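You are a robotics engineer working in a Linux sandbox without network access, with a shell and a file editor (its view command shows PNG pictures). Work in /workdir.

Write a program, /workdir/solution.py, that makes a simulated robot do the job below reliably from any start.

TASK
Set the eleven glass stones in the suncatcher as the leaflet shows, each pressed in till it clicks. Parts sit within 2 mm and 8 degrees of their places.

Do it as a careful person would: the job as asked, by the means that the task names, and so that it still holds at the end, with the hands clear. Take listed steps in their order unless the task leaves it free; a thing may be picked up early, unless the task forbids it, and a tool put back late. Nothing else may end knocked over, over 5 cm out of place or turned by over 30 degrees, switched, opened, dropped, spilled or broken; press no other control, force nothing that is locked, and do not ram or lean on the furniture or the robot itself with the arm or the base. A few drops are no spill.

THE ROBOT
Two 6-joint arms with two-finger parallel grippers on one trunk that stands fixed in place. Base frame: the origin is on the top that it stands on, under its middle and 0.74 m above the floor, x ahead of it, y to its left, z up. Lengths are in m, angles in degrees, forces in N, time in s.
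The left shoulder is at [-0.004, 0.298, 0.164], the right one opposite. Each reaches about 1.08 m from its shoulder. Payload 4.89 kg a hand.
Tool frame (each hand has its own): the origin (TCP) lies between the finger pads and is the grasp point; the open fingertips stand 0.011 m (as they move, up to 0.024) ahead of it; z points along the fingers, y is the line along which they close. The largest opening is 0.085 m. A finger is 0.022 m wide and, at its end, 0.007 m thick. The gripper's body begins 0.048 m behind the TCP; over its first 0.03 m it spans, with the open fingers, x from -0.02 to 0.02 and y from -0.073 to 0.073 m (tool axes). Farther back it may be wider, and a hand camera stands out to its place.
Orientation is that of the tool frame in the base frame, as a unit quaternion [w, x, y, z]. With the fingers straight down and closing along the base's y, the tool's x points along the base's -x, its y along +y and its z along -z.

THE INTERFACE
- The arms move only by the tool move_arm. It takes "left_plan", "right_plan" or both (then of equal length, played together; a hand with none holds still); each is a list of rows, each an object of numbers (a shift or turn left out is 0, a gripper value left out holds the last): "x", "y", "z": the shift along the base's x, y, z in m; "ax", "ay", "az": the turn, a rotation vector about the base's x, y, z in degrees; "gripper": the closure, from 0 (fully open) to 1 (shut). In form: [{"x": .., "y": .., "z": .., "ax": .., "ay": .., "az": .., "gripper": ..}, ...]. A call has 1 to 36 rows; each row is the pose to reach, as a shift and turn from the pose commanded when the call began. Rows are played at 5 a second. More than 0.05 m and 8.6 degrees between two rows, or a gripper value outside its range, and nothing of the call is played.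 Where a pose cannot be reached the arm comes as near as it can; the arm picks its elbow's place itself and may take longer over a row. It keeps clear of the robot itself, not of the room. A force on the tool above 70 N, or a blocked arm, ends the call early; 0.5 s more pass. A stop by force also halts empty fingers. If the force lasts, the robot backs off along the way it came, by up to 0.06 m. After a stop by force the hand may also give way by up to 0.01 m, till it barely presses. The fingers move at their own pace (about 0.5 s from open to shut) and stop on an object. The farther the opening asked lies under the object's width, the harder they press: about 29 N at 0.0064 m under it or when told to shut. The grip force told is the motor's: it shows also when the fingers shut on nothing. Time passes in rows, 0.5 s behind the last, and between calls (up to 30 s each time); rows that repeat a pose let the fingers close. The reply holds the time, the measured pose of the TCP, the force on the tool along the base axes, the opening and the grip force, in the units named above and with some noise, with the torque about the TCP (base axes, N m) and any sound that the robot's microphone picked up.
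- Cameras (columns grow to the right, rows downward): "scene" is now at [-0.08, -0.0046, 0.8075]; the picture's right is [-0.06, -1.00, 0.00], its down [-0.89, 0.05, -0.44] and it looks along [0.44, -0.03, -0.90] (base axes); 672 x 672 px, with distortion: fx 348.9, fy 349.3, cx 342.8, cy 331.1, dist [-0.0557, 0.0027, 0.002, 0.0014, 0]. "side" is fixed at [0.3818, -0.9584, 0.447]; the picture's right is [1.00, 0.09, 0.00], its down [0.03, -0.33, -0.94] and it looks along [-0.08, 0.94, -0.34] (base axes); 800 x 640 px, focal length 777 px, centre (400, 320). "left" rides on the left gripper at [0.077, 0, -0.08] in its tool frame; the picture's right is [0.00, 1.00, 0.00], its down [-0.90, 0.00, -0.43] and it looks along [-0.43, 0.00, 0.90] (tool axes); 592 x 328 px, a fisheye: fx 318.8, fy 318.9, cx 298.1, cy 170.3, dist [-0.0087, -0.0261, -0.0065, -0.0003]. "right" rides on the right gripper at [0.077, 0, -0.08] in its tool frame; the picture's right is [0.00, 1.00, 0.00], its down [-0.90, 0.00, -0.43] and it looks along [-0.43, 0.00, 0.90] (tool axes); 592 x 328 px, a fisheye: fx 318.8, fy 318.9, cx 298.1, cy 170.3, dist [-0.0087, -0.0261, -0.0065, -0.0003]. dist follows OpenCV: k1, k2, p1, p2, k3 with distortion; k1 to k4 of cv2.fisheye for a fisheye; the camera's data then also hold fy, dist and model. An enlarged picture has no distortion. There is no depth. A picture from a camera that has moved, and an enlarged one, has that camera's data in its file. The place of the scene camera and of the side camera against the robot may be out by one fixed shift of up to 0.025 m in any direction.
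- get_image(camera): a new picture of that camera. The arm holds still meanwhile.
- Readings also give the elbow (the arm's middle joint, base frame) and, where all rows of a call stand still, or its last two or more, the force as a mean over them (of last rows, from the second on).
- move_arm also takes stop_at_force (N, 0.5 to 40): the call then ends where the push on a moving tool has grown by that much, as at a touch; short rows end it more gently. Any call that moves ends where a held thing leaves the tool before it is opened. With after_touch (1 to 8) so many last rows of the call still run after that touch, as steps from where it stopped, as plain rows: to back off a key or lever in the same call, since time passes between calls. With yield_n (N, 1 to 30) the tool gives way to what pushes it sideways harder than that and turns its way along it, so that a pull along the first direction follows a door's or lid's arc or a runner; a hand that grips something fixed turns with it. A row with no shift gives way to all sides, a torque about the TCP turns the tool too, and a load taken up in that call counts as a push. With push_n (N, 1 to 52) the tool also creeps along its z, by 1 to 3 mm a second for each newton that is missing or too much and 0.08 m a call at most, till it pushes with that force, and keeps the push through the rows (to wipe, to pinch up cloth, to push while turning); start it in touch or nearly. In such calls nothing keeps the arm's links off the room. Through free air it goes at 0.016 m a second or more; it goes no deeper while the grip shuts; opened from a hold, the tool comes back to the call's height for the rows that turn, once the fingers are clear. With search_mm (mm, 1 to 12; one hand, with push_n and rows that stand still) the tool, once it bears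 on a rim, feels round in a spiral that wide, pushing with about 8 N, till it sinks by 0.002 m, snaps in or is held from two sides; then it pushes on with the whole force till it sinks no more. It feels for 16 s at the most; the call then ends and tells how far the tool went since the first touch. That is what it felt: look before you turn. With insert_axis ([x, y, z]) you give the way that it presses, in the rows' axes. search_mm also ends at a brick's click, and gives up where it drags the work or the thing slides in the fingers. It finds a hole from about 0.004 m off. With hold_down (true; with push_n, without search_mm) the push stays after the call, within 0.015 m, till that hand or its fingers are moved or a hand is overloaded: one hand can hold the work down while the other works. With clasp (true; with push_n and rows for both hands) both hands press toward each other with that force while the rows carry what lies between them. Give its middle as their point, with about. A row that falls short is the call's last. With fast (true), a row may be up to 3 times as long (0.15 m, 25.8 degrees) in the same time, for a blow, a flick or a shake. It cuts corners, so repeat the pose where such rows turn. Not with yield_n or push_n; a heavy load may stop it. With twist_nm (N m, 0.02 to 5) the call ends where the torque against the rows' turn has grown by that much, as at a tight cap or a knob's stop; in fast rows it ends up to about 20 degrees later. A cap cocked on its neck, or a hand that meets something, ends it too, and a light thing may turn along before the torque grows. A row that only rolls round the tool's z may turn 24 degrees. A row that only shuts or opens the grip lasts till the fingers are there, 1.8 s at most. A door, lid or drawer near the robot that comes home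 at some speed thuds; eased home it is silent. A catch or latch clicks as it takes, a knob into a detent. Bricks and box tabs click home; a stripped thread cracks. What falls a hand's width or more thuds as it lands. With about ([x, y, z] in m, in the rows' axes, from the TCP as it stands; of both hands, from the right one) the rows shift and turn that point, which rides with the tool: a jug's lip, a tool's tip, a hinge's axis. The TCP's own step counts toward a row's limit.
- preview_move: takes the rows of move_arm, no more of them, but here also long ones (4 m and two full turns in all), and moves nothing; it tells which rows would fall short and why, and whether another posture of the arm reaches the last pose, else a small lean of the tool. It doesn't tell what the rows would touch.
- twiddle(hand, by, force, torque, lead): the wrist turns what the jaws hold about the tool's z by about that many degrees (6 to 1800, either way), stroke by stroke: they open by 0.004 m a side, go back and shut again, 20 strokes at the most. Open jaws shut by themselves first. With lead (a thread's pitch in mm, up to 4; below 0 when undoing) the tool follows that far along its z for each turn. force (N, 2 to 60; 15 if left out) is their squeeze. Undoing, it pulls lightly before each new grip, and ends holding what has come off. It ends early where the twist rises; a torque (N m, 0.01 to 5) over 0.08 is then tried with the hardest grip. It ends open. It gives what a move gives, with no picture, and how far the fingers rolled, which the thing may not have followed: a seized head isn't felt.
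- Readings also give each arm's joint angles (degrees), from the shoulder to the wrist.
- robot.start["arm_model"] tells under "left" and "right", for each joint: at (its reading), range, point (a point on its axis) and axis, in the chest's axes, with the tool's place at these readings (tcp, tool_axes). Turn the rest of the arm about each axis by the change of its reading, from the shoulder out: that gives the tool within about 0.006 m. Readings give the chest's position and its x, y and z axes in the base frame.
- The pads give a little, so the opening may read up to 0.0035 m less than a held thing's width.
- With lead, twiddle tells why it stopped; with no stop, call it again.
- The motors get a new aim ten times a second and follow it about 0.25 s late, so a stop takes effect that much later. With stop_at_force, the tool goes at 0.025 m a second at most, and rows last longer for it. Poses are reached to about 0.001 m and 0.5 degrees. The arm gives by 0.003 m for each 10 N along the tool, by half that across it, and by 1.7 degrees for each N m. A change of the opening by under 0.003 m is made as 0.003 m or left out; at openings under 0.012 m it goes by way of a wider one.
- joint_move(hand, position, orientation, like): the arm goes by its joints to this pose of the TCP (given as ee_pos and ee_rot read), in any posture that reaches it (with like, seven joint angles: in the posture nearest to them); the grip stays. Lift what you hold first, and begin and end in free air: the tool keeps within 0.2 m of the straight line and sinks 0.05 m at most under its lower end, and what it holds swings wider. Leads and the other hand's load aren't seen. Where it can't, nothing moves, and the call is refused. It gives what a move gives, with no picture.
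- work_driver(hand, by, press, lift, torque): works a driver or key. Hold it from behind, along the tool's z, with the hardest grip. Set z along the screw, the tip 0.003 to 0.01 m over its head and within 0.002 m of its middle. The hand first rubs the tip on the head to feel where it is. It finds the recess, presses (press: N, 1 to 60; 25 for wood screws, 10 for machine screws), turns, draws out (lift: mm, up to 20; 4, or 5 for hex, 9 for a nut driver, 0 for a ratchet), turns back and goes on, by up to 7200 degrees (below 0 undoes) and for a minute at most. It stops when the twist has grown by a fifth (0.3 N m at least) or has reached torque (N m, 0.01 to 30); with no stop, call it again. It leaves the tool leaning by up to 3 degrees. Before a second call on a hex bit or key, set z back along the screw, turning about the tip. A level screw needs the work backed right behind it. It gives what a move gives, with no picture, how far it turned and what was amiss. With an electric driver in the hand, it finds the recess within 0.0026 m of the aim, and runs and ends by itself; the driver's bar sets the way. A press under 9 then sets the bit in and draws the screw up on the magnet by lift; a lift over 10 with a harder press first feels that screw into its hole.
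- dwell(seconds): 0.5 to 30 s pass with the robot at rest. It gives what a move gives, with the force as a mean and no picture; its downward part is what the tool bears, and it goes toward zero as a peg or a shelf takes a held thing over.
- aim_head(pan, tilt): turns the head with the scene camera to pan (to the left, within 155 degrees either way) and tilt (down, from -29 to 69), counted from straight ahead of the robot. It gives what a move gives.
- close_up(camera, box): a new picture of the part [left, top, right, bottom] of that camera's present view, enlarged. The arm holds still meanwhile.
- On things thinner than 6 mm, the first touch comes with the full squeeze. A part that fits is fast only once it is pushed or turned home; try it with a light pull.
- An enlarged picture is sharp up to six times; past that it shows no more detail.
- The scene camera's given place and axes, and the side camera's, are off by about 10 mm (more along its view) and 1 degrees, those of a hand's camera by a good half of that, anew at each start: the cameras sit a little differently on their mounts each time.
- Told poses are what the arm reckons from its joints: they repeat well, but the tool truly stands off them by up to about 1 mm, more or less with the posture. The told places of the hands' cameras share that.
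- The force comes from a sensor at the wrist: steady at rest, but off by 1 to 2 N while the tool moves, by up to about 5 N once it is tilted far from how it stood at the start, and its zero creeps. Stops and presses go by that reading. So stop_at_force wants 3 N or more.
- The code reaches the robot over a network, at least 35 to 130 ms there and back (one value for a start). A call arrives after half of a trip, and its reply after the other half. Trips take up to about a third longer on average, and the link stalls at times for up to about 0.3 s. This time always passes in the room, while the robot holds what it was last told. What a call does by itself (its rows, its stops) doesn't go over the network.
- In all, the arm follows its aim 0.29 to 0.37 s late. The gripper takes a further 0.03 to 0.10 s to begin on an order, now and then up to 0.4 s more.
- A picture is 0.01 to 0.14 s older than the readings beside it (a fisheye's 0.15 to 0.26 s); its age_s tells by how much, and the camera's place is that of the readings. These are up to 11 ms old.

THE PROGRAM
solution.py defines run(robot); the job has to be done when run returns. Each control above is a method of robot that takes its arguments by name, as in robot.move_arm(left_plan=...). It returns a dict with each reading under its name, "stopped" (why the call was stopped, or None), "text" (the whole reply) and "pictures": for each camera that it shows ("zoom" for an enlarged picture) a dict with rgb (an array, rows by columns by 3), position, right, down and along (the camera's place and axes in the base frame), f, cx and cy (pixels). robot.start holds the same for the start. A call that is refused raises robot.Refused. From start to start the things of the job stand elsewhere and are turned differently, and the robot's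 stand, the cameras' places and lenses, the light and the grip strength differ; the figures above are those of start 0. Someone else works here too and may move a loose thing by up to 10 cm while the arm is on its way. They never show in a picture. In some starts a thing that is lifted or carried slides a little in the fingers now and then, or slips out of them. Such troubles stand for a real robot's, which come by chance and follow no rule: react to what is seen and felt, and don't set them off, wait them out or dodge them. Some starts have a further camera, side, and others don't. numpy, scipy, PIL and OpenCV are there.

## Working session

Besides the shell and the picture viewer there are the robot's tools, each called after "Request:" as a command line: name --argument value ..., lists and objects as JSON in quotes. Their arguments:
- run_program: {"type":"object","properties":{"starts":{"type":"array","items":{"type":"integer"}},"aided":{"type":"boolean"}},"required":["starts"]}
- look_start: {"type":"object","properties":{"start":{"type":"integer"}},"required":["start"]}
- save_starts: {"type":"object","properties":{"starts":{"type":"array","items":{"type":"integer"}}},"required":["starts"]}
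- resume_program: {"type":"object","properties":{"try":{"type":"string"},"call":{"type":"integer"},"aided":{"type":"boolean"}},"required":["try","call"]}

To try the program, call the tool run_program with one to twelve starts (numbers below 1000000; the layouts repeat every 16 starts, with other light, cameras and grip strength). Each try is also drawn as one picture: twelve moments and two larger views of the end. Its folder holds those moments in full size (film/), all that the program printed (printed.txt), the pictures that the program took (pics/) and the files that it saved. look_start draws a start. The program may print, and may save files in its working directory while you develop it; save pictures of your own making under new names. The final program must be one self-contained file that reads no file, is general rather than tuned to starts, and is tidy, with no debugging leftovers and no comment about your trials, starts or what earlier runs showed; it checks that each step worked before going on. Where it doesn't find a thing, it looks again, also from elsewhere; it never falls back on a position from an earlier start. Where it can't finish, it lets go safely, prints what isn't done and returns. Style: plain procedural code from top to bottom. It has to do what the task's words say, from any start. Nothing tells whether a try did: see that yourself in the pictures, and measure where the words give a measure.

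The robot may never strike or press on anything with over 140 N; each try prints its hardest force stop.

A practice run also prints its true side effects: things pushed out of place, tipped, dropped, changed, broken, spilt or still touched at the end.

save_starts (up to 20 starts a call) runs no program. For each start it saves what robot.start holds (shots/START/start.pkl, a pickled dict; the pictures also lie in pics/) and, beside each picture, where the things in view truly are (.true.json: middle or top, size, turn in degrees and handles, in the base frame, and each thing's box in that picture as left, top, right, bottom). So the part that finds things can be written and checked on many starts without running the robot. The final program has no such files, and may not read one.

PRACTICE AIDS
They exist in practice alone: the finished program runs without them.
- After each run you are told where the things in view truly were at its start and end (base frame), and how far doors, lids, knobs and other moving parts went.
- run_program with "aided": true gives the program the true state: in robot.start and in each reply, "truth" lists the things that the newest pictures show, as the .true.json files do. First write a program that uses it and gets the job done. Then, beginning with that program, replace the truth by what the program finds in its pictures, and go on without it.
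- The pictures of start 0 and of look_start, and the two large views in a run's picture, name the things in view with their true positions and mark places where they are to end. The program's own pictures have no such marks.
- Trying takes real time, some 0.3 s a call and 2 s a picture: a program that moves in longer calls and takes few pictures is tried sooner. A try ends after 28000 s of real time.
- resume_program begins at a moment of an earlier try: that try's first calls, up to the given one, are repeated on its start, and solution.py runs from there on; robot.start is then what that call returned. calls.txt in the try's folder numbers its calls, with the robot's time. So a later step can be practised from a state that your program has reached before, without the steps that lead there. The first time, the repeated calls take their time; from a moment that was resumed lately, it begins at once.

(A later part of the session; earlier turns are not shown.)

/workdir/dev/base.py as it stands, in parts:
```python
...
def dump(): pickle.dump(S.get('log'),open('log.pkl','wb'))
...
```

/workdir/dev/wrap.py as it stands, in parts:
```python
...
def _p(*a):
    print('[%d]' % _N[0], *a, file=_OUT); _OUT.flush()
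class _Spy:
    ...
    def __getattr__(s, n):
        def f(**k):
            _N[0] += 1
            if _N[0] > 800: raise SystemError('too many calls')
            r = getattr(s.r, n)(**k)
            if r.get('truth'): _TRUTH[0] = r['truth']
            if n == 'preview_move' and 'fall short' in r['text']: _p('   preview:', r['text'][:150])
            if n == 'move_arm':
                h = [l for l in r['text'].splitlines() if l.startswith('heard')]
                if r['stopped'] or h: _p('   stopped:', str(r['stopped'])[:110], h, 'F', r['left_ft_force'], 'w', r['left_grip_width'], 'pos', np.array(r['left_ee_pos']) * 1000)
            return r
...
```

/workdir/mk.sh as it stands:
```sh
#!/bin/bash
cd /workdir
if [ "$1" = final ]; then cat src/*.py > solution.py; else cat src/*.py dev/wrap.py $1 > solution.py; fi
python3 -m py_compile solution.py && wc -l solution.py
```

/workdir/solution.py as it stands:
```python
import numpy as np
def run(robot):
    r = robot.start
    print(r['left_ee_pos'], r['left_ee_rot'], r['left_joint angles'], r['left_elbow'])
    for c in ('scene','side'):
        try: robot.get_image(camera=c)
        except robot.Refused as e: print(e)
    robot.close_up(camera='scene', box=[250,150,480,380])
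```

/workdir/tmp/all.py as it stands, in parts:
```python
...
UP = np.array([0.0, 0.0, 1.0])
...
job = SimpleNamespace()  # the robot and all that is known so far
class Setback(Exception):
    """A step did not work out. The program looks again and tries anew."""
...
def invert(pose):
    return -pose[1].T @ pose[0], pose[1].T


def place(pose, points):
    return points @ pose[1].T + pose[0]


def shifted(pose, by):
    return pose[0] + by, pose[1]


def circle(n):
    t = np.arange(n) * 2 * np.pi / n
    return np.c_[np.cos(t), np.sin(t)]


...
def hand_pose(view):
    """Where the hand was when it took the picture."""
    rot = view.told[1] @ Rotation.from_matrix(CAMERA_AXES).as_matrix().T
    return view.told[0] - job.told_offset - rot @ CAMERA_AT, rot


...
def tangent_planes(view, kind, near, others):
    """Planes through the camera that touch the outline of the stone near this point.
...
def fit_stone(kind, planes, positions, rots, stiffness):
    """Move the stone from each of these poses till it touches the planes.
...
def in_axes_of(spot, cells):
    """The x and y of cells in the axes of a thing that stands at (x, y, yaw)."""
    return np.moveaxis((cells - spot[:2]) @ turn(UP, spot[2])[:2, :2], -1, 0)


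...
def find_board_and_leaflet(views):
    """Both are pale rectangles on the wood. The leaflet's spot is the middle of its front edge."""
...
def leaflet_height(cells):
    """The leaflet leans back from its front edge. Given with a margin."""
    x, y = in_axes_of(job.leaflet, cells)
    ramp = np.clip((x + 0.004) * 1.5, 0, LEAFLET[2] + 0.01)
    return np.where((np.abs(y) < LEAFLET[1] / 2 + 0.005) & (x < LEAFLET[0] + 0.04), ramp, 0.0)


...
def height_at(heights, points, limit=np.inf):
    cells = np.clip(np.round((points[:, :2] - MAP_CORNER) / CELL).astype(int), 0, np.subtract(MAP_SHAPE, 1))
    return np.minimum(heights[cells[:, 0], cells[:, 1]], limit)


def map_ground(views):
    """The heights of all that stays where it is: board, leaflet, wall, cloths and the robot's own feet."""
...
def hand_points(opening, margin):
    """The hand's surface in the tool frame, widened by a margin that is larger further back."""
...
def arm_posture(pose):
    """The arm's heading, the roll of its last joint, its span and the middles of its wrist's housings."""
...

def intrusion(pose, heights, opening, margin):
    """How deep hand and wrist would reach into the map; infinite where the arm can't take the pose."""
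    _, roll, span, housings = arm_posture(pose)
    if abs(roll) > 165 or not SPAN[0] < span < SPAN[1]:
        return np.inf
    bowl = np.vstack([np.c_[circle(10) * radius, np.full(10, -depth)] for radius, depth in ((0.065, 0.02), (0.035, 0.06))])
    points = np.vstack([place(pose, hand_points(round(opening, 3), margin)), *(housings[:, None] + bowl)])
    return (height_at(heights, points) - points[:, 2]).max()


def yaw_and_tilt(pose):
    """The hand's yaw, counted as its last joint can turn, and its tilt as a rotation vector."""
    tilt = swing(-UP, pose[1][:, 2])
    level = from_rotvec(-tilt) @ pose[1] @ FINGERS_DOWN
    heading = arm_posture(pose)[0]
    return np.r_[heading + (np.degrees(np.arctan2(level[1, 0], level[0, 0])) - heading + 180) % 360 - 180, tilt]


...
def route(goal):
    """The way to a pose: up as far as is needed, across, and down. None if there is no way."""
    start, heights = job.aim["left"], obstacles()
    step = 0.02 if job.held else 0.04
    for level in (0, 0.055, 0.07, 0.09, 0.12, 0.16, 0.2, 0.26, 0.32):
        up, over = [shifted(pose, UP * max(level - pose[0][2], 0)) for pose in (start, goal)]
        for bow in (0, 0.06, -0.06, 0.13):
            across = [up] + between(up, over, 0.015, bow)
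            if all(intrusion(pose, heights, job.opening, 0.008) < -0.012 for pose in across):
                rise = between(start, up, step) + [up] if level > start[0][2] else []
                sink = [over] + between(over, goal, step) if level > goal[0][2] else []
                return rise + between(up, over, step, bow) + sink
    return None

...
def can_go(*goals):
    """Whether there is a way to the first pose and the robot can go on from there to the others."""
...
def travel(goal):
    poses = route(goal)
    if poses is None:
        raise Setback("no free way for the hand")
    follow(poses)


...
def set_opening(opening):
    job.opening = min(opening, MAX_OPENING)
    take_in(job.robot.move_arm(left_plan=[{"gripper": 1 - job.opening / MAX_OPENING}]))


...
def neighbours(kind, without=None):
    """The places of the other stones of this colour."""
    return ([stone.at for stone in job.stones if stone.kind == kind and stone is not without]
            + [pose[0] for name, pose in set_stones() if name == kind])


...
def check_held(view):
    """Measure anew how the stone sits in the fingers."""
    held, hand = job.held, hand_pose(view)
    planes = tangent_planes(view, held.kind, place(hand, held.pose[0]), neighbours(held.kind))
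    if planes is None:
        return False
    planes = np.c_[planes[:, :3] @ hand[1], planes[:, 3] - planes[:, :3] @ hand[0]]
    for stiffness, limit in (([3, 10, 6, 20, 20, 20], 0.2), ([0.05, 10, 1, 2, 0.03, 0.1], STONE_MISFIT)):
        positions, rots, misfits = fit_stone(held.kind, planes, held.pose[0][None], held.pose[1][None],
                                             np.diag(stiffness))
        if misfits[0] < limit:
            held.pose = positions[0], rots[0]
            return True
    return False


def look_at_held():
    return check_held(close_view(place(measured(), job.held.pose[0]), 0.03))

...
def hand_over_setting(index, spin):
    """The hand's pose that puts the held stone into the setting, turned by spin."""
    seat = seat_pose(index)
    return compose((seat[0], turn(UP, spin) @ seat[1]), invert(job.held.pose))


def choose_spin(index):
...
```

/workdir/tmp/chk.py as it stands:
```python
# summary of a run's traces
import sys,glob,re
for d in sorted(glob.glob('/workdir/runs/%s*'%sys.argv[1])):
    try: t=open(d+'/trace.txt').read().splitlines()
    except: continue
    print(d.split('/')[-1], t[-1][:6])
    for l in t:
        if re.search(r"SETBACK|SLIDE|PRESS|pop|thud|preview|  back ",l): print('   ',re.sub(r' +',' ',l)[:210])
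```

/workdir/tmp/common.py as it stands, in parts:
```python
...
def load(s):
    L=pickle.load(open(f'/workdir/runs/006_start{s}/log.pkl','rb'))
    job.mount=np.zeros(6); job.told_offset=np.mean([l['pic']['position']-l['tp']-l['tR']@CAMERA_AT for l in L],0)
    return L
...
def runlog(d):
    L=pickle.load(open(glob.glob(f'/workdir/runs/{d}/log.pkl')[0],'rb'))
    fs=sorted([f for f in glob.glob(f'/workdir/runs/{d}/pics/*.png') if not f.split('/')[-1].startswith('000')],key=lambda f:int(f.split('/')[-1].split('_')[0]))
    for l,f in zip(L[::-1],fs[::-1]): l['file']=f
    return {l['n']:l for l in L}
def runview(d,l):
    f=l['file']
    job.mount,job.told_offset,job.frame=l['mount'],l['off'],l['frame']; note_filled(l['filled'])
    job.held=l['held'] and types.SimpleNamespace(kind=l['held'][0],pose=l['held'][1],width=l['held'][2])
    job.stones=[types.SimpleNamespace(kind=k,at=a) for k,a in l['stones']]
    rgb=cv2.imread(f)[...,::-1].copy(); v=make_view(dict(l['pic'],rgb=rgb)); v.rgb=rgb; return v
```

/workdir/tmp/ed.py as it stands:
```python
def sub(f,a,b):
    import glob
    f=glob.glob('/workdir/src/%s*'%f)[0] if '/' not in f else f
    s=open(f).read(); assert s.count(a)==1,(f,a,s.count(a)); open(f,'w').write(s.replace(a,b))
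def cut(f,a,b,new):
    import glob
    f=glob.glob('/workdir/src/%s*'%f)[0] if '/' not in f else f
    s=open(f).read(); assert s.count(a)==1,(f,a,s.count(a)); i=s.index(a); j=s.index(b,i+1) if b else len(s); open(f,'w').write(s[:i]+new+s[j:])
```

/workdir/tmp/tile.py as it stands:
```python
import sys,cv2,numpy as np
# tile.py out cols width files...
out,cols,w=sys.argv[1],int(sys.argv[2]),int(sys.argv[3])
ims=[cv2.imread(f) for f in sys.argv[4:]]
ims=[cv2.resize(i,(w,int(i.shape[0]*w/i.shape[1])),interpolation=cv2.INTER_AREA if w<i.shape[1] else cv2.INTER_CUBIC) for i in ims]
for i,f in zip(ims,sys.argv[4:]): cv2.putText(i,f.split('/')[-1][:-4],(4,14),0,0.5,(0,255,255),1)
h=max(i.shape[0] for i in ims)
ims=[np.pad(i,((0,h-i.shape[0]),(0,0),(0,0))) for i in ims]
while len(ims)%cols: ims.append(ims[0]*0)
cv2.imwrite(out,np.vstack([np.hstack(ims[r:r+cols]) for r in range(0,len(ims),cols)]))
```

Request:
resume_program --try "014_start28" --call 332 --aided true

```text
start 28: the program ran to its end; ended at 490 s after 3 calls; force stops 0; side effects: sun dew5 is still touched; picture: runs/015_start28/film.png
truly, at the start (base frame, m): suncatcher frame middle [0.193, 0.084, 0.003], turned -179.0 degrees; large round stone middle [0.268, -0.172, 0.016], turned 147.0 degrees; oval stone middle [0.23, -0.106, 0.016], turned 78.0 degrees; oval stone middle [0.281, -0.22, 0.016], turned 7.0 degrees; oval stone middle [0.232, -0.267, 0.016], turned -87.0 degrees; oval stone middle [0.157, -0.1, 0.016], turned 13.0 degrees; oval stone middle [0.345, -0.235, 0.008], turned 69.0 degrees; small round stone middle [0.327, -0.123, 0.008], turned 34.0 degrees; small round stone middle [0.143, -0.202, 0.016], turned -77.0 degrees; small round stone middle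 [0.313, -0.303, 0.016], turned -87.0 degrees; small round stone middle [0.166, -0.31, 0.016], turned 13.0 degrees; small round stone middle [0.359, -0.159, 0.008], turned 87.0 degrees; leaflet middle [0.477, 0.054, 0.133], turned -92.0 degrees; teal t-shirt middle [0.28, -0.437, 0.032], its own corners (two of the hem, then the upper outer ends) [[0.285, -0.516, 0.001], [0.276, -0.444, 0.001], [0.378, -0.387, 0.001], [0.203, -0.492, 0.001]], the middle of its top edge [0.302, -0.353, 0.005], 20% lying open; white bead board middle [0.219, -0.19, 0.004], turned -90.0 degrees; window handle middle [0.629, -0.243, 0.587], turned to 0.0 degrees (shut 0.0, open 90.0)
truly, at the end (base frame, m): suncatcher frame middle [0.191, 0.083, 0.003], turned -178.0 degrees; large round stone middle [0.19, 0.092, 0.011], turned 153.0 degrees; oval stone middle [0.15, 0.077, 0.011], turned -161.0 degrees; oval stone middle [0.215, 0.127, 0.011], turned 55.0 degrees; oval stone middle [0.192, 0.049, 0.011], turned -87.0 degrees; oval stone middle [0.232, 0.079, 0.011], turned 163.0 degrees; oval stone middle [0.164, 0.126, 0.011], turned 127.0 degrees; small round stone middle [0.231, 0.039, 0.011], turned 120.0 degrees; small round stone middle [0.189, 0.157, 0.011], turned -164.0 degrees; small round stone middle [0.127, 0.11, 0.011], turned -166.0 degrees; small round stone middle [0.153, 0.037, 0.011], turned 11.0 degrees; small round stone middle [0.205, -0.145, 0.018], turned 100.0 degrees; white bead board middle [0.219, -0.19, 0.004], turned -90.0 degrees; teal t-shirt middle [0.28, -0.437, 0.031], its own corners (two of the hem, then the upper outer ends) [[0.285, -0.516, 0.001], [0.276, -0.444, 0.001], [0.378, -0.387, 0.001], [0.203, -0.492, 0.001]], the middle of its top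 edge [0.302, -0.353, 0.005], 20% lying open; leaflet middle [0.48, 0.054, 0.133], turned -92.0 degrees
truly, parts that move: window handle turns from 0 (shut) to 90 (open) degrees: 0 at the start, 0 to 0 on the way, 0 at the end
[0.2203, -0.1448, 0.0319] [-0.424, -0.001, 0.906, 0.0] [46.8, 38.7, 0.0, 90.0, 89.3, 55.9, 34.4] [0.2369, 0.2211, 0.4962]
```

```bash
cd /workdir && ls runs/015_start28/pics; cd tmp; python3 tile.py t.png 2 640 $(ls ../runs/015_start28/pics/*zoom.png ../runs/015_start28/pics/*side.png 2>/dev/null | tail -2) ; cat > t25.py <<'EOF'
from common import *
d='014_start28'; L=runlog(d); ls=list(L.values())
vs=[runview(d,l) for l in ls[:5]]; runview(d,L[329])
print(find_board_and_leaflet(vs), job.leaflet); map_ground(vs)
pose=np.array([0.2203,-0.1448,0.0319]),Rotation.from_quat([-0.001,0.906,0,-0.424]).as_matrix()
h,r,s,hs=arm_posture(pose); print(h,r,s,hs)
print(intrusion(shifted(pose,0.005*UP),job.ground,0.024,0.003))
for c in hs:
    x,y=in_axes_of(job.leaflet,c[None,:2]); print(x,y,c[2],'dist to face',(c[2]-x*0.265/0.193)*np.cos(np.arctan(0.265/0.193)))
EOF
python3 t25.py
```

```text
376_scene.json
376_scene.png
377_side.json
377_side.png
378_zoom.json
378_zoom.png
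(np.float32(0.6039313), np.float32(0.7647952)) [ 0.378  0.058 -2.   ]
-46.81653638512181 -34.44117845255346 0.5776674778966012 [[ 0.451  0.004  0.25 ]
 [ 0.353 -0.088  0.25 ]
 [ 0.406 -0.145  0.187]]
-0.0028392299256891664
[0.075] [-0.052] 0.2503121027399773 dist to face [0.087]
[-0.02] [-0.147] 0.2503121027399773 dist to face [0.163]
[0.035] [-0.201] 0.18694172142476662 dist to face [0.082]
```

View /workdir/tmp/t.png

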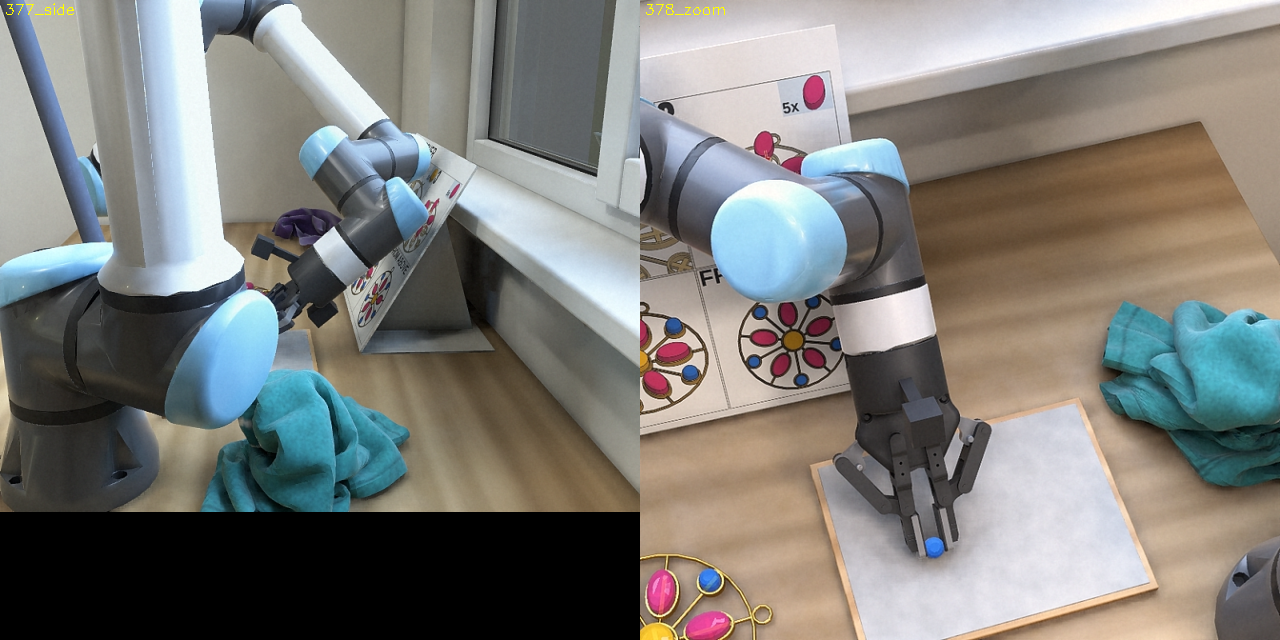

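```bash
cd /workdir/tmp && python3 - <<'EOF'
from ed import *
cut('50','def intrusion(pose','def yaw_and_tilt','''def bowl(*rings):
    """The underside of a wrist housing, from rings given as (radius, depth)."""
    return np.vstack([np.c_[circle(12) * radius, np.full(12, -depth)] for radius, depth in rings])


def intrusion(pose, heights, opening, margin, spare=1):
    """How deep hand and wrist would reach into the map; infinite where the arm can't take the pose.

    A pose that is planned keeps some travel of the joints to spare for later corrections.
    """
    _, roll, span, housings = arm_posture(pose)
    if abs(roll) > 172 - 9 * spare or not SPAN[0] + 0.004 * (spare - 1) < span < SPAN[1] - 0.005 * spare:
        return np.inf
    points = np.vstack([place(pose, hand_points(round(opening, 3), margin)),
                        *(housings[:, None] + bowl((0.065, 0.02), (0.035, 0.06)))])
    caps = np.vstack(housings[:, None] + bowl((0.1, 0), (0.087, 0.05), (0.05, 0.087)))
    return max((height_at(heights, points) - points[:, 2]).max(), (leaflet_height(caps[:, :2]) - caps[:, 2]).max())


''')
sub('50','intrusion(pose, heights, job.opening, 0.008) < -0.012 for pose in across','intrusion(pose, heights, job.opening, 0.008, spare=0) < -0.012 for pose in across')
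cut('70','    for stiffness, limit in (','def look_at_held','''    for stiffness, limit in (([3, 10, 6, 20, 20, 20], 0.2),  # as it was,
                             ([1, 10, 0.02, 2, 0.05, 0.1], 0.2),  # slid toward the fingertips,
                             ([0.02, 10, 0.02, 2, 0.03, 0.1], STONE_MISFIT)):  # or slid any way
        positions, rots, misfits = fit_stone(held.kind, planes, held.pose[0][None], held.pose[1][None],
                                             np.diag(stiffness))
        if misfits[0] < limit:
            held.pose = positions[0], rots[0]
            return True
    return False


''')
EOF
python3 t25.py; grep -h "held " ../runs/014*/trace.txt | awk '{print}' | grep -c . ; grep "held " ../runs/014*/trace.txt | grep -v "True \[([0-9]*, [0-9.]*)\]" | sed 's/.*runs.//; s/  */ /g' | cut -c1-200
```

```text
(np.float32(0.6039313), np.float32(0.7647952)) [ 0.378  0.058 -2.   ]
-46.81653638512181 -34.44117845255346 0.5776674778966012 [[ 0.451  0.004  0.25 ]
 [ 0.353 -0.088  0.25 ]
 [ 0.406 -0.145  0.187]]
0.04722647471536448
[0.075] [-0.052] 0.2503121027399773 dist to face [0.087]
[-0.02] [-0.147] 0.2503121027399773 dist to face [0.163]
[0.035] [-0.201] 0.18694172142476662 dist to face [0.082]
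282
014_start14/trace.txt:[64] held [ 0.26 0.02 20.84] pitch -1.7 rx -0.0 tips 5.0 w 29.6 True [(64, 0.39), (64, 0.35)] | true err [-0.64 -0.16 0.27] tilt 0 yaw -49.0 inhand [ 0.9 0.2 21.1]
014_start14/trace.txt:[295] held [-0.44 -0.01 21.68] pitch 2.1 rx -0.0 tips 5.0 w 16.8 True [(64, 0.21), (64, 0.16)] | true err [-0.38 -0.12 -0.16] tilt 0 yaw -178.0 inhand [-0. 0.1 21.5]
014_start14/trace.txt:[321] held [-1.01 -0.03 22.01] pitch 2.5 rx -0.0 tips 5.3 w 16.8 True [(64, 0.23), (64, 0.16)] | true err [-0.39 -0.5 -0.2 ] tilt 0 yaw 23.0 inhand [-0.4 0.2 21.8]
014_start17/trace.txt:[52] held [-0.19 0.04 20.95] pitch -0.4 rx -0.0 tips 5.4 w 29.7 True [(64, 0.38), (64, 0.37)] | true err [-0.45 -0.22 0.15] tilt 0 yaw -95.0 inhand [ 0.3 -0.1 21.1]
014_start19/trace.txt:[64] held [-0.63 0.21 20.37] pitch -1.6 rx -0.0 tips 4.5 w 29.5 True [(64, 0.4), (64, 0.35)] | true err [ 0.08 -0.18 -0.48] tilt 0 yaw -98.0 inhand [-0.6 0. 19.9]
014_start19/trace.txt:[194] held [ 1.03 0.09 20.66] pitch -1.1 rx -0.0 tips 4.5 w 22.1 True [(64, 0.3), (64, 0.13)] | true err [-0.91 0.49 1.23] tilt 0 yaw -32.0 inhand [-0. 0.1 21.9]
014_start20/trace.txt:[74] held [-0.08 -0.09 20.87] pitch 1.2 rx -0.0 tips 5.1 w 29.6 True [(64, 0.4), (64, 0.39)] | true err [-0.18 0.58 -0.17] tilt 0 yaw -13.0 inhand [-0.1 -0.7 20.7]
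014_start20/trace.txt:[100] held [-0.03 -0.11 20.9 ] pitch 0.2 rx 0.0 tips 4.9 w 22.0 True [(64, 0.28), (64, 0.13)] | true err [ 0.26 -0.09 0.97] tilt 0 yaw -116.0 inhand [-0. 0.2 21.9]
014_start20/trace.txt:[126] held [ 0.51 -0.24 20.72] pitch -2.4 rx 0.1 tips 4.3 w 22.0 True [(64, 0.26), (64, 0.16)] | true err [0.09 0.83 0.22] tilt 3 yaw 139.0 inhand [ 0.1 -0.9 20.9]
014_start21/trace.txt:[52] held [-0.54 0.11 20.3 ] pitch 0.1 rx -0.0 tips 4.8 w 29.6 True [(64, 0.32), (64, 0.31)] | true err [-0.55 -0.43 -0.43] tilt 0 yaw -166.0 inhand [ 0.2 0.2 19.9]
014_start21/trace.txt:[78] held [ 0.55 0.04 21.11] pitch 1.1 rx 0.0 tips 4.9 w 22.0 True [(64, 0.22), (64, 0.15)] | true err [-0.24 0.13 0.9 ] tilt 0 yaw 28.0 inhand [ 0.4 -0.2 22. ]
014_start21/trace.txt:[101] held [ 0.62 0.09 21.04] pitch 0.3 rx -0.0 tips 5.0 w 22.0 True [(64, 0.23), (64, 0.09)] | true err [0.23 0.45 0.14] tilt 0 yaw 81.0 inhand [ 0.1 -0. 21.2]
014_start21/trace.txt:[201] held [ 0.16 0.07 20.37] pitch 0.6 rx 0.0 tips 4.3 w 22.0 True [(64, 0.2), (64, 0.15)] | true err [-0.61 0.54 0.24] tilt 0 yaw 137.0 inhand [-0.6 0.1 20.6]
014_start22/trace.txt:[75] held [-0.54 0.31 20.6 ] pitch -0.0 rx -0.1 tips 5.1 w 29.7 True [(64, 0.25), (64, 0.24)] | true err [-0.19 -0.61 -0.19] tilt 0 yaw 149.0 inhand [ 0.1 0.1 20.4]
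014_start24/trace.txt:[52] held [-0.17 0.19 20.69] pitch -1.0 rx -0.0 tips 5.0 w 30.0 True [(64, 0.38), (64, 0.36)] | true err [-0.72 -0.75 0.64] tilt 0 yaw -109.0 inhand [ 0.8 0.7 21.3]
014_start25/trace.txt:[52] held [-1.46 0.2 20.51] pitch -1.8 rx -0.0 tips 4.6 w 29.6 True [(64, 0.39), (64, 0.34)] | true err [-0. 0.68 0.4 ] tilt 0 yaw -55.0 inhand [-0.8 -0.1 20.9]
014_start25/trace.txt:[202] held [ 0.26 0.33 20.98] pitch -1.0 rx -0.1 tips 4.8 w 22.0 True [(64, 0.2), (64, 0.16)] | true err [-0.44 1.02 0.91] tilt 27 yaw 148.0 inhand [-0.2 -0.5 22. ]
014_start26/trace.txt:[52] held [-0.53 0.14 20.65] pitch 0.4 rx 0.0 tips 5.1 w 29.6 True [(64, 0.31), (64, 0.3)] | true err [0.7 0.61 0.15] tilt 0 yaw 65.0 inhand [ 0.3 0.6 20.8]
014_start26/trace.txt:[156] held [ 2.03 0.17 21.29] pitch -3.6 rx -0.1 tips 4.7 w 21.8 True [(64, 0.45), (64, 0.2)] | true err [1.52 1.17 2.42] tilt 0 yaw -136.0 inhand [ 0.1 -0.2 23.7]
014_start28/trace.txt:[52] held [-0.17 -0.03 20.41] pitch 0.2 rx 0.0 tips 4.9 w 30.0 True [(64, 0.21), (64, 0.21)] | true err [-0.33 0.66 -0.32] tilt 0 yaw 152.0 inhand [ 0.3 -0.6 20.1]
014_start28/trace.txt:[104] held [ 0.93 0.12 21.61] pitch -1.9 rx -0.0 tips 5.3 w 22.1 True [(64, 0.22), (64, 0.16)] | true err [-0.4 -0.29 -0.39] tilt 0 yaw 126.0 inhand [ 0.9 0.6 21.2]
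014_start28/trace.txt:[156] held [-0.27 0.14 20.93] pitch -1.0 rx 0.0 tips 4.7 w 22.1 True [(64, 0.29), (64, 0.13)] | true err [-0.13 0.46 0.32] tilt 0 yaw -84.0 inhand [-0.7 0.3 21.3]
014_start28/trace.txt:[201] held [ 0.33 0.08 21.38] pitch -2.0 rx 0.0 tips 5.0 w 22.1 True [(64, 0.2), (64, 0.12)] | true err [-0.4 -0.16 0.17] tilt 0 yaw 164.0 inhand [-0. 0.3 21.5]
014_start29/trace.txt:[52] held [ 0.07 0.1 20.65] pitch -0.8 rx 0.0 tips 5.0 w 29.7 True [(64, 0.27), (64, 0.25)] | true err [-0.39 -0.68 -0.32] tilt 0 yaw 176.0 inhand [ 0.8 0.2 20.3]
014_start29/trace.txt:[130] held [-0.39 0.18 21.07] pitch -0.6 rx 0.0 tips 5.0 w 22.1 True [(64, 0.22), (64, 0.11)] | true err [-0.24 -0.26 0.27] tilt 0 yaw -8.0 inhand [-0.2 -0.1 21.3]
014_start29/trace.txt:[172] held [ 1.3 0.2 20.97] pitch -3.9 rx 0.0 tips 4.3 w 22.1 True [(64, 0.46), (64, 0.22)] | true err [ 1.54 -0.17 2.65] tilt 0 yaw -7.0 inhand [-0.2 0.3 23.6]
014_start29/trace.txt:[175] stopped: stopped in row 5 (left hand): the held thing left the tool; the commanded pose is now the measured one [] F [0.3, 0.6, -0.3] w 0.0 pos [248.1 102. 68.8]
014_start29/trace.txt:[287] held [ 0.12 0.19 21.34] pitch -0.9 rx 0.0 tips 5.2 w 22.1 True [(64, 0.36), (64, 0.14)] | true err [0.07 0.42 0.54] tilt 0 yaw 138.0 inhand [-0.1 -0.1 21.9]
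014_start31/trace.txt:[94] held [ 0.74 -0.02 20.72] pitch 0.0 rx 0.0 tips 5.2 w 29.4 False [(64, 0.49), (64, 0.41)] | true err [0.33 0.39 0.19] tilt 0 yaw -171.0 inhand [ 0.2 0.1 20.9]
```

```bash
cd /workdir/tmp && cat > t26.py <<'EOF'
from common import *
from multiprocessing import Pool
ST=([3,10,6,20,20,20],[1,10,0.02,2,0.05,0.1],[0.02,10,0.02,2,0.03,0.1],[0.05,10,1,2,0.03,0.1],[4,10,0.05,5,0.3,0.3])
def work(d):
    L=runlog(d); out=[]
    for n,l in L.items():
        if not l['held'] or l['pic'].get('model')=='fisheye': continue
        v=runview(d,l); held=job.held; hand=hand_pose(v)
        planes=tangent_planes(v,held.kind,place(hand,held.pose[0]),neighbours(held.kind))
        if planes is None: print(d,n,'none'); continue
        planes=np.c_[planes[:,:3]@hand[1],planes[:,3]-planes[:,:3]@hand[0]]
        p0=place(hand,held.pose[0])
        t=min([x for x in l['truth'] if 'stone' in x['name']],key=lambda x:np.linalg.norm(np.array(x['centre'])-p0))
        tr=place(invert(hand),np.array(t['centre']))
        r=[fit_stone(held.kind,planes,held.pose[0][None],held.pose[1][None],np.diag(s)) for s in ST]
        out.append((d,n,held.kind,[(x[0][0]-tr)*1000 for x in r],[x[2][0] for x in r],(tr-held.pose[0])*1000,t['tilt']))
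    return out
names=[p.split('/')[-1] for p in sorted(glob.glob('/workdir/runs/014*'))]
R=sum(Pool(4).map(work,names),[]); pickle.dump(R,open('held.pkl','wb'))
EOF
python3 t26.py; cat > t27.py <<'EOF'
import pickle,numpy as np
np.set_printoptions(precision=2,suppress=True,linewidth=200)
R=pickle.load(open('held.pkl','rb'))
for kind in('large','oval','small'):
    S=[r for r in R if r[2]==kind]
    def rep(name,f):
        e=np.array([r[3][f(np.array(r[4]))] for r in S]); print(kind,name,'mean',e.mean(0),'sd',e.std(0),'max',np.abs(e).max(0))
    for k in range(5): rep(k,lambda m:k)
    rep('rule012',lambda m:int(np.argmax(m[:3]<m[:3].min()+0.07)))
    rep('rule042',lambda m:[0,4,2][int(np.argmax(m[[0,4,2]]<m[[0,4,2]].min()+0.07))])
for r in R:
    if abs(r[5][2])>1.2: print(r[0],r[1],r[2],r[5],np.array(r[4]),np.array(r[3])[:,0],r[6])
EOF
python3 t27.py
```

```text
large 0 mean [-0.24  0.07  0.11] sd [0.4  0.38 0.41] max [0.84 0.79 0.85]
large 1 mean [-0.3   0.07  0.18] sd [0.4  0.38 0.39] max [0.91 0.79 0.97]
large 2 mean [-0.59  0.07  0.49] sd [0.5  0.38 0.48] max [1.89 0.79 1.87]
large 3 mean [-0.33  0.07  0.17] sd [0.37 0.38 0.39] max [0.93 0.79 0.86]
large 4 mean [-0.24  0.07  0.12] sd [0.41 0.38 0.42] max [0.88 0.79 0.93]
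large rule012 mean [-0.27  0.07  0.14] sd [0.37 0.38 0.41] max [0.84 0.79 0.85]
large rule042 mean [-0.31  0.07  0.21] sd [0.35 0.38 0.47] max [0.84 0.79 1.4 ]
oval 0 mean [0.06 0.03 0.08] sd [0.48 0.44 0.54] max [1.3  1.2  2.71]
oval 1 mean [ 0.16  0.03 -0.07] sd [0.48 0.44 0.42] max [1.57 1.19 1.31]
oval 2 mean [ 0.47  0.03 -0.54] sd [0.59 0.44 0.61] max [2.42 1.19 2.61]
oval 3 mean [ 0.14  0.03 -0.01] sd [0.52 0.44 0.53] max [1.88 1.2  2.65]
oval 4 mean [0.06 0.03 0.1 ] sd [0.47 0.44 0.41] max [1.33 1.2  1.32]
oval rule012 mean [0.06 0.03 0.1 ] sd [0.47 0.44 0.44] max [1.3 1.2 1.5]
oval rule042 mean [0.06 0.03 0.1 ] sd [0.48 0.44 0.45] max [1.3  1.2  1.67]
small 0 mean [-0.07  0.1   0.26] sd [0.46 0.39 0.37] max [1.25 1.2  1.14]
small 1 mean [0.05 0.1  0.07] sd [0.53 0.39 0.45] max [1.57 1.2  1.42]
small 2 mean [ 0.14  0.1  -0.04] sd [0.72 0.39 0.72] max [2.05 1.2  1.79]
small 3 mean [-0.05  0.1   0.21] sd [0.47 0.39 0.37] max [1.5  1.2  1.26]
small 4 mean [0.01 0.1  0.12] sd [0.51 0.39 0.42] max [1.39 1.2  1.27]
small rule012 mean [-0.07  0.1   0.26] sd [0.47 0.39 0.37] max [1.25 1.2  1.14]
small rule042 mean [-0.08  0.1   0.27] sd [0.48 0.39 0.38] max [1.67 1.2  1.7 ]
014_start17 101 oval [-0.32 -0.03 -1.61] [0.16 0.13 0.13 0.14 0.14] [0.31 0.63 1.38 0.49 0.44] 1
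014_start26 156 oval [-0.61 -0.34  2.68] [0.45 0.14 0.14 0.2  0.26] [1.25 0.65 0.83 1.88 0.67] 0
014_start26 280 small [ 1.2  -0.51 -1.22] [0.18 0.13 0.1  0.14 0.16] [-1.19 -0.72  0.08 -0.94 -1.04] 0
014_start29 172 oval [0.   0.15 2.96] [0.46 0.11 0.12 0.22 0.19] [0.86 0.07 0.25 1.55 0.05] 0
```

```bash
cd /workdir/tmp && python3 - <<'EOF'
from ed import *
cut('70','    for stiffness, limit in (','def look_at_held','''    fits = [fit_stone(held.kind, planes, held.pose[0][None], held.pose[1][None], np.diag(stiffness))
            for stiffness in ([3, 10, 6, 20, 20, 20],  # it sits as it did,
                              [1, 10, 0.02, 2, 0.05, 0.1],  # has slid toward the fingertips,
                              [0.02, 10, 0.02, 2, 0.03, 0.1])]  # or has slid some other way
    least = min(misfits[0] for _, _, misfits in fits)
    if least > STONE_MISFIT:
        return False
    held.pose = next((positions[0], rots[0]) for positions, rots, misfits in fits if misfits[0] < least + 0.07)
    return True


''')
EOF
cat > ../dev/drop.py <<'EOF'

_rng = np.random.default_rng(); _done = set()
_shs = set_held_stone
def set_held_stone(index):
    if index not in _done:
        _done.add(index)
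        if _rng.random() < 0.36:
            spin = choose_spin(index)
            off = np.r_[_rng.normal(0, 0.02, 2) * (_rng.random() < 0.65), HOVER + _rng.random() * 0.012]
            goal = shifted(hand_over_setting(index, spin), off)
            if can_go(goal):
                travel(goal); _p('DROP', index, off * 1000)
                set_opening(job.held.width + 0.012); job.held = None
                job.robot.dwell(seconds=1)
                raise Setback('test drop')
    return _shs(index)
EOF
cd .. && sed -i 's/_N\[0\] > 800/_N[0] > 1100/' dev/wrap.py && ./mk.sh dev/drop.py; sed -i 's/SETBACK|SLIDE/SETBACK|DROP|SLIDE/' tmp/chk.py
```

```text
1612 solution.py
```

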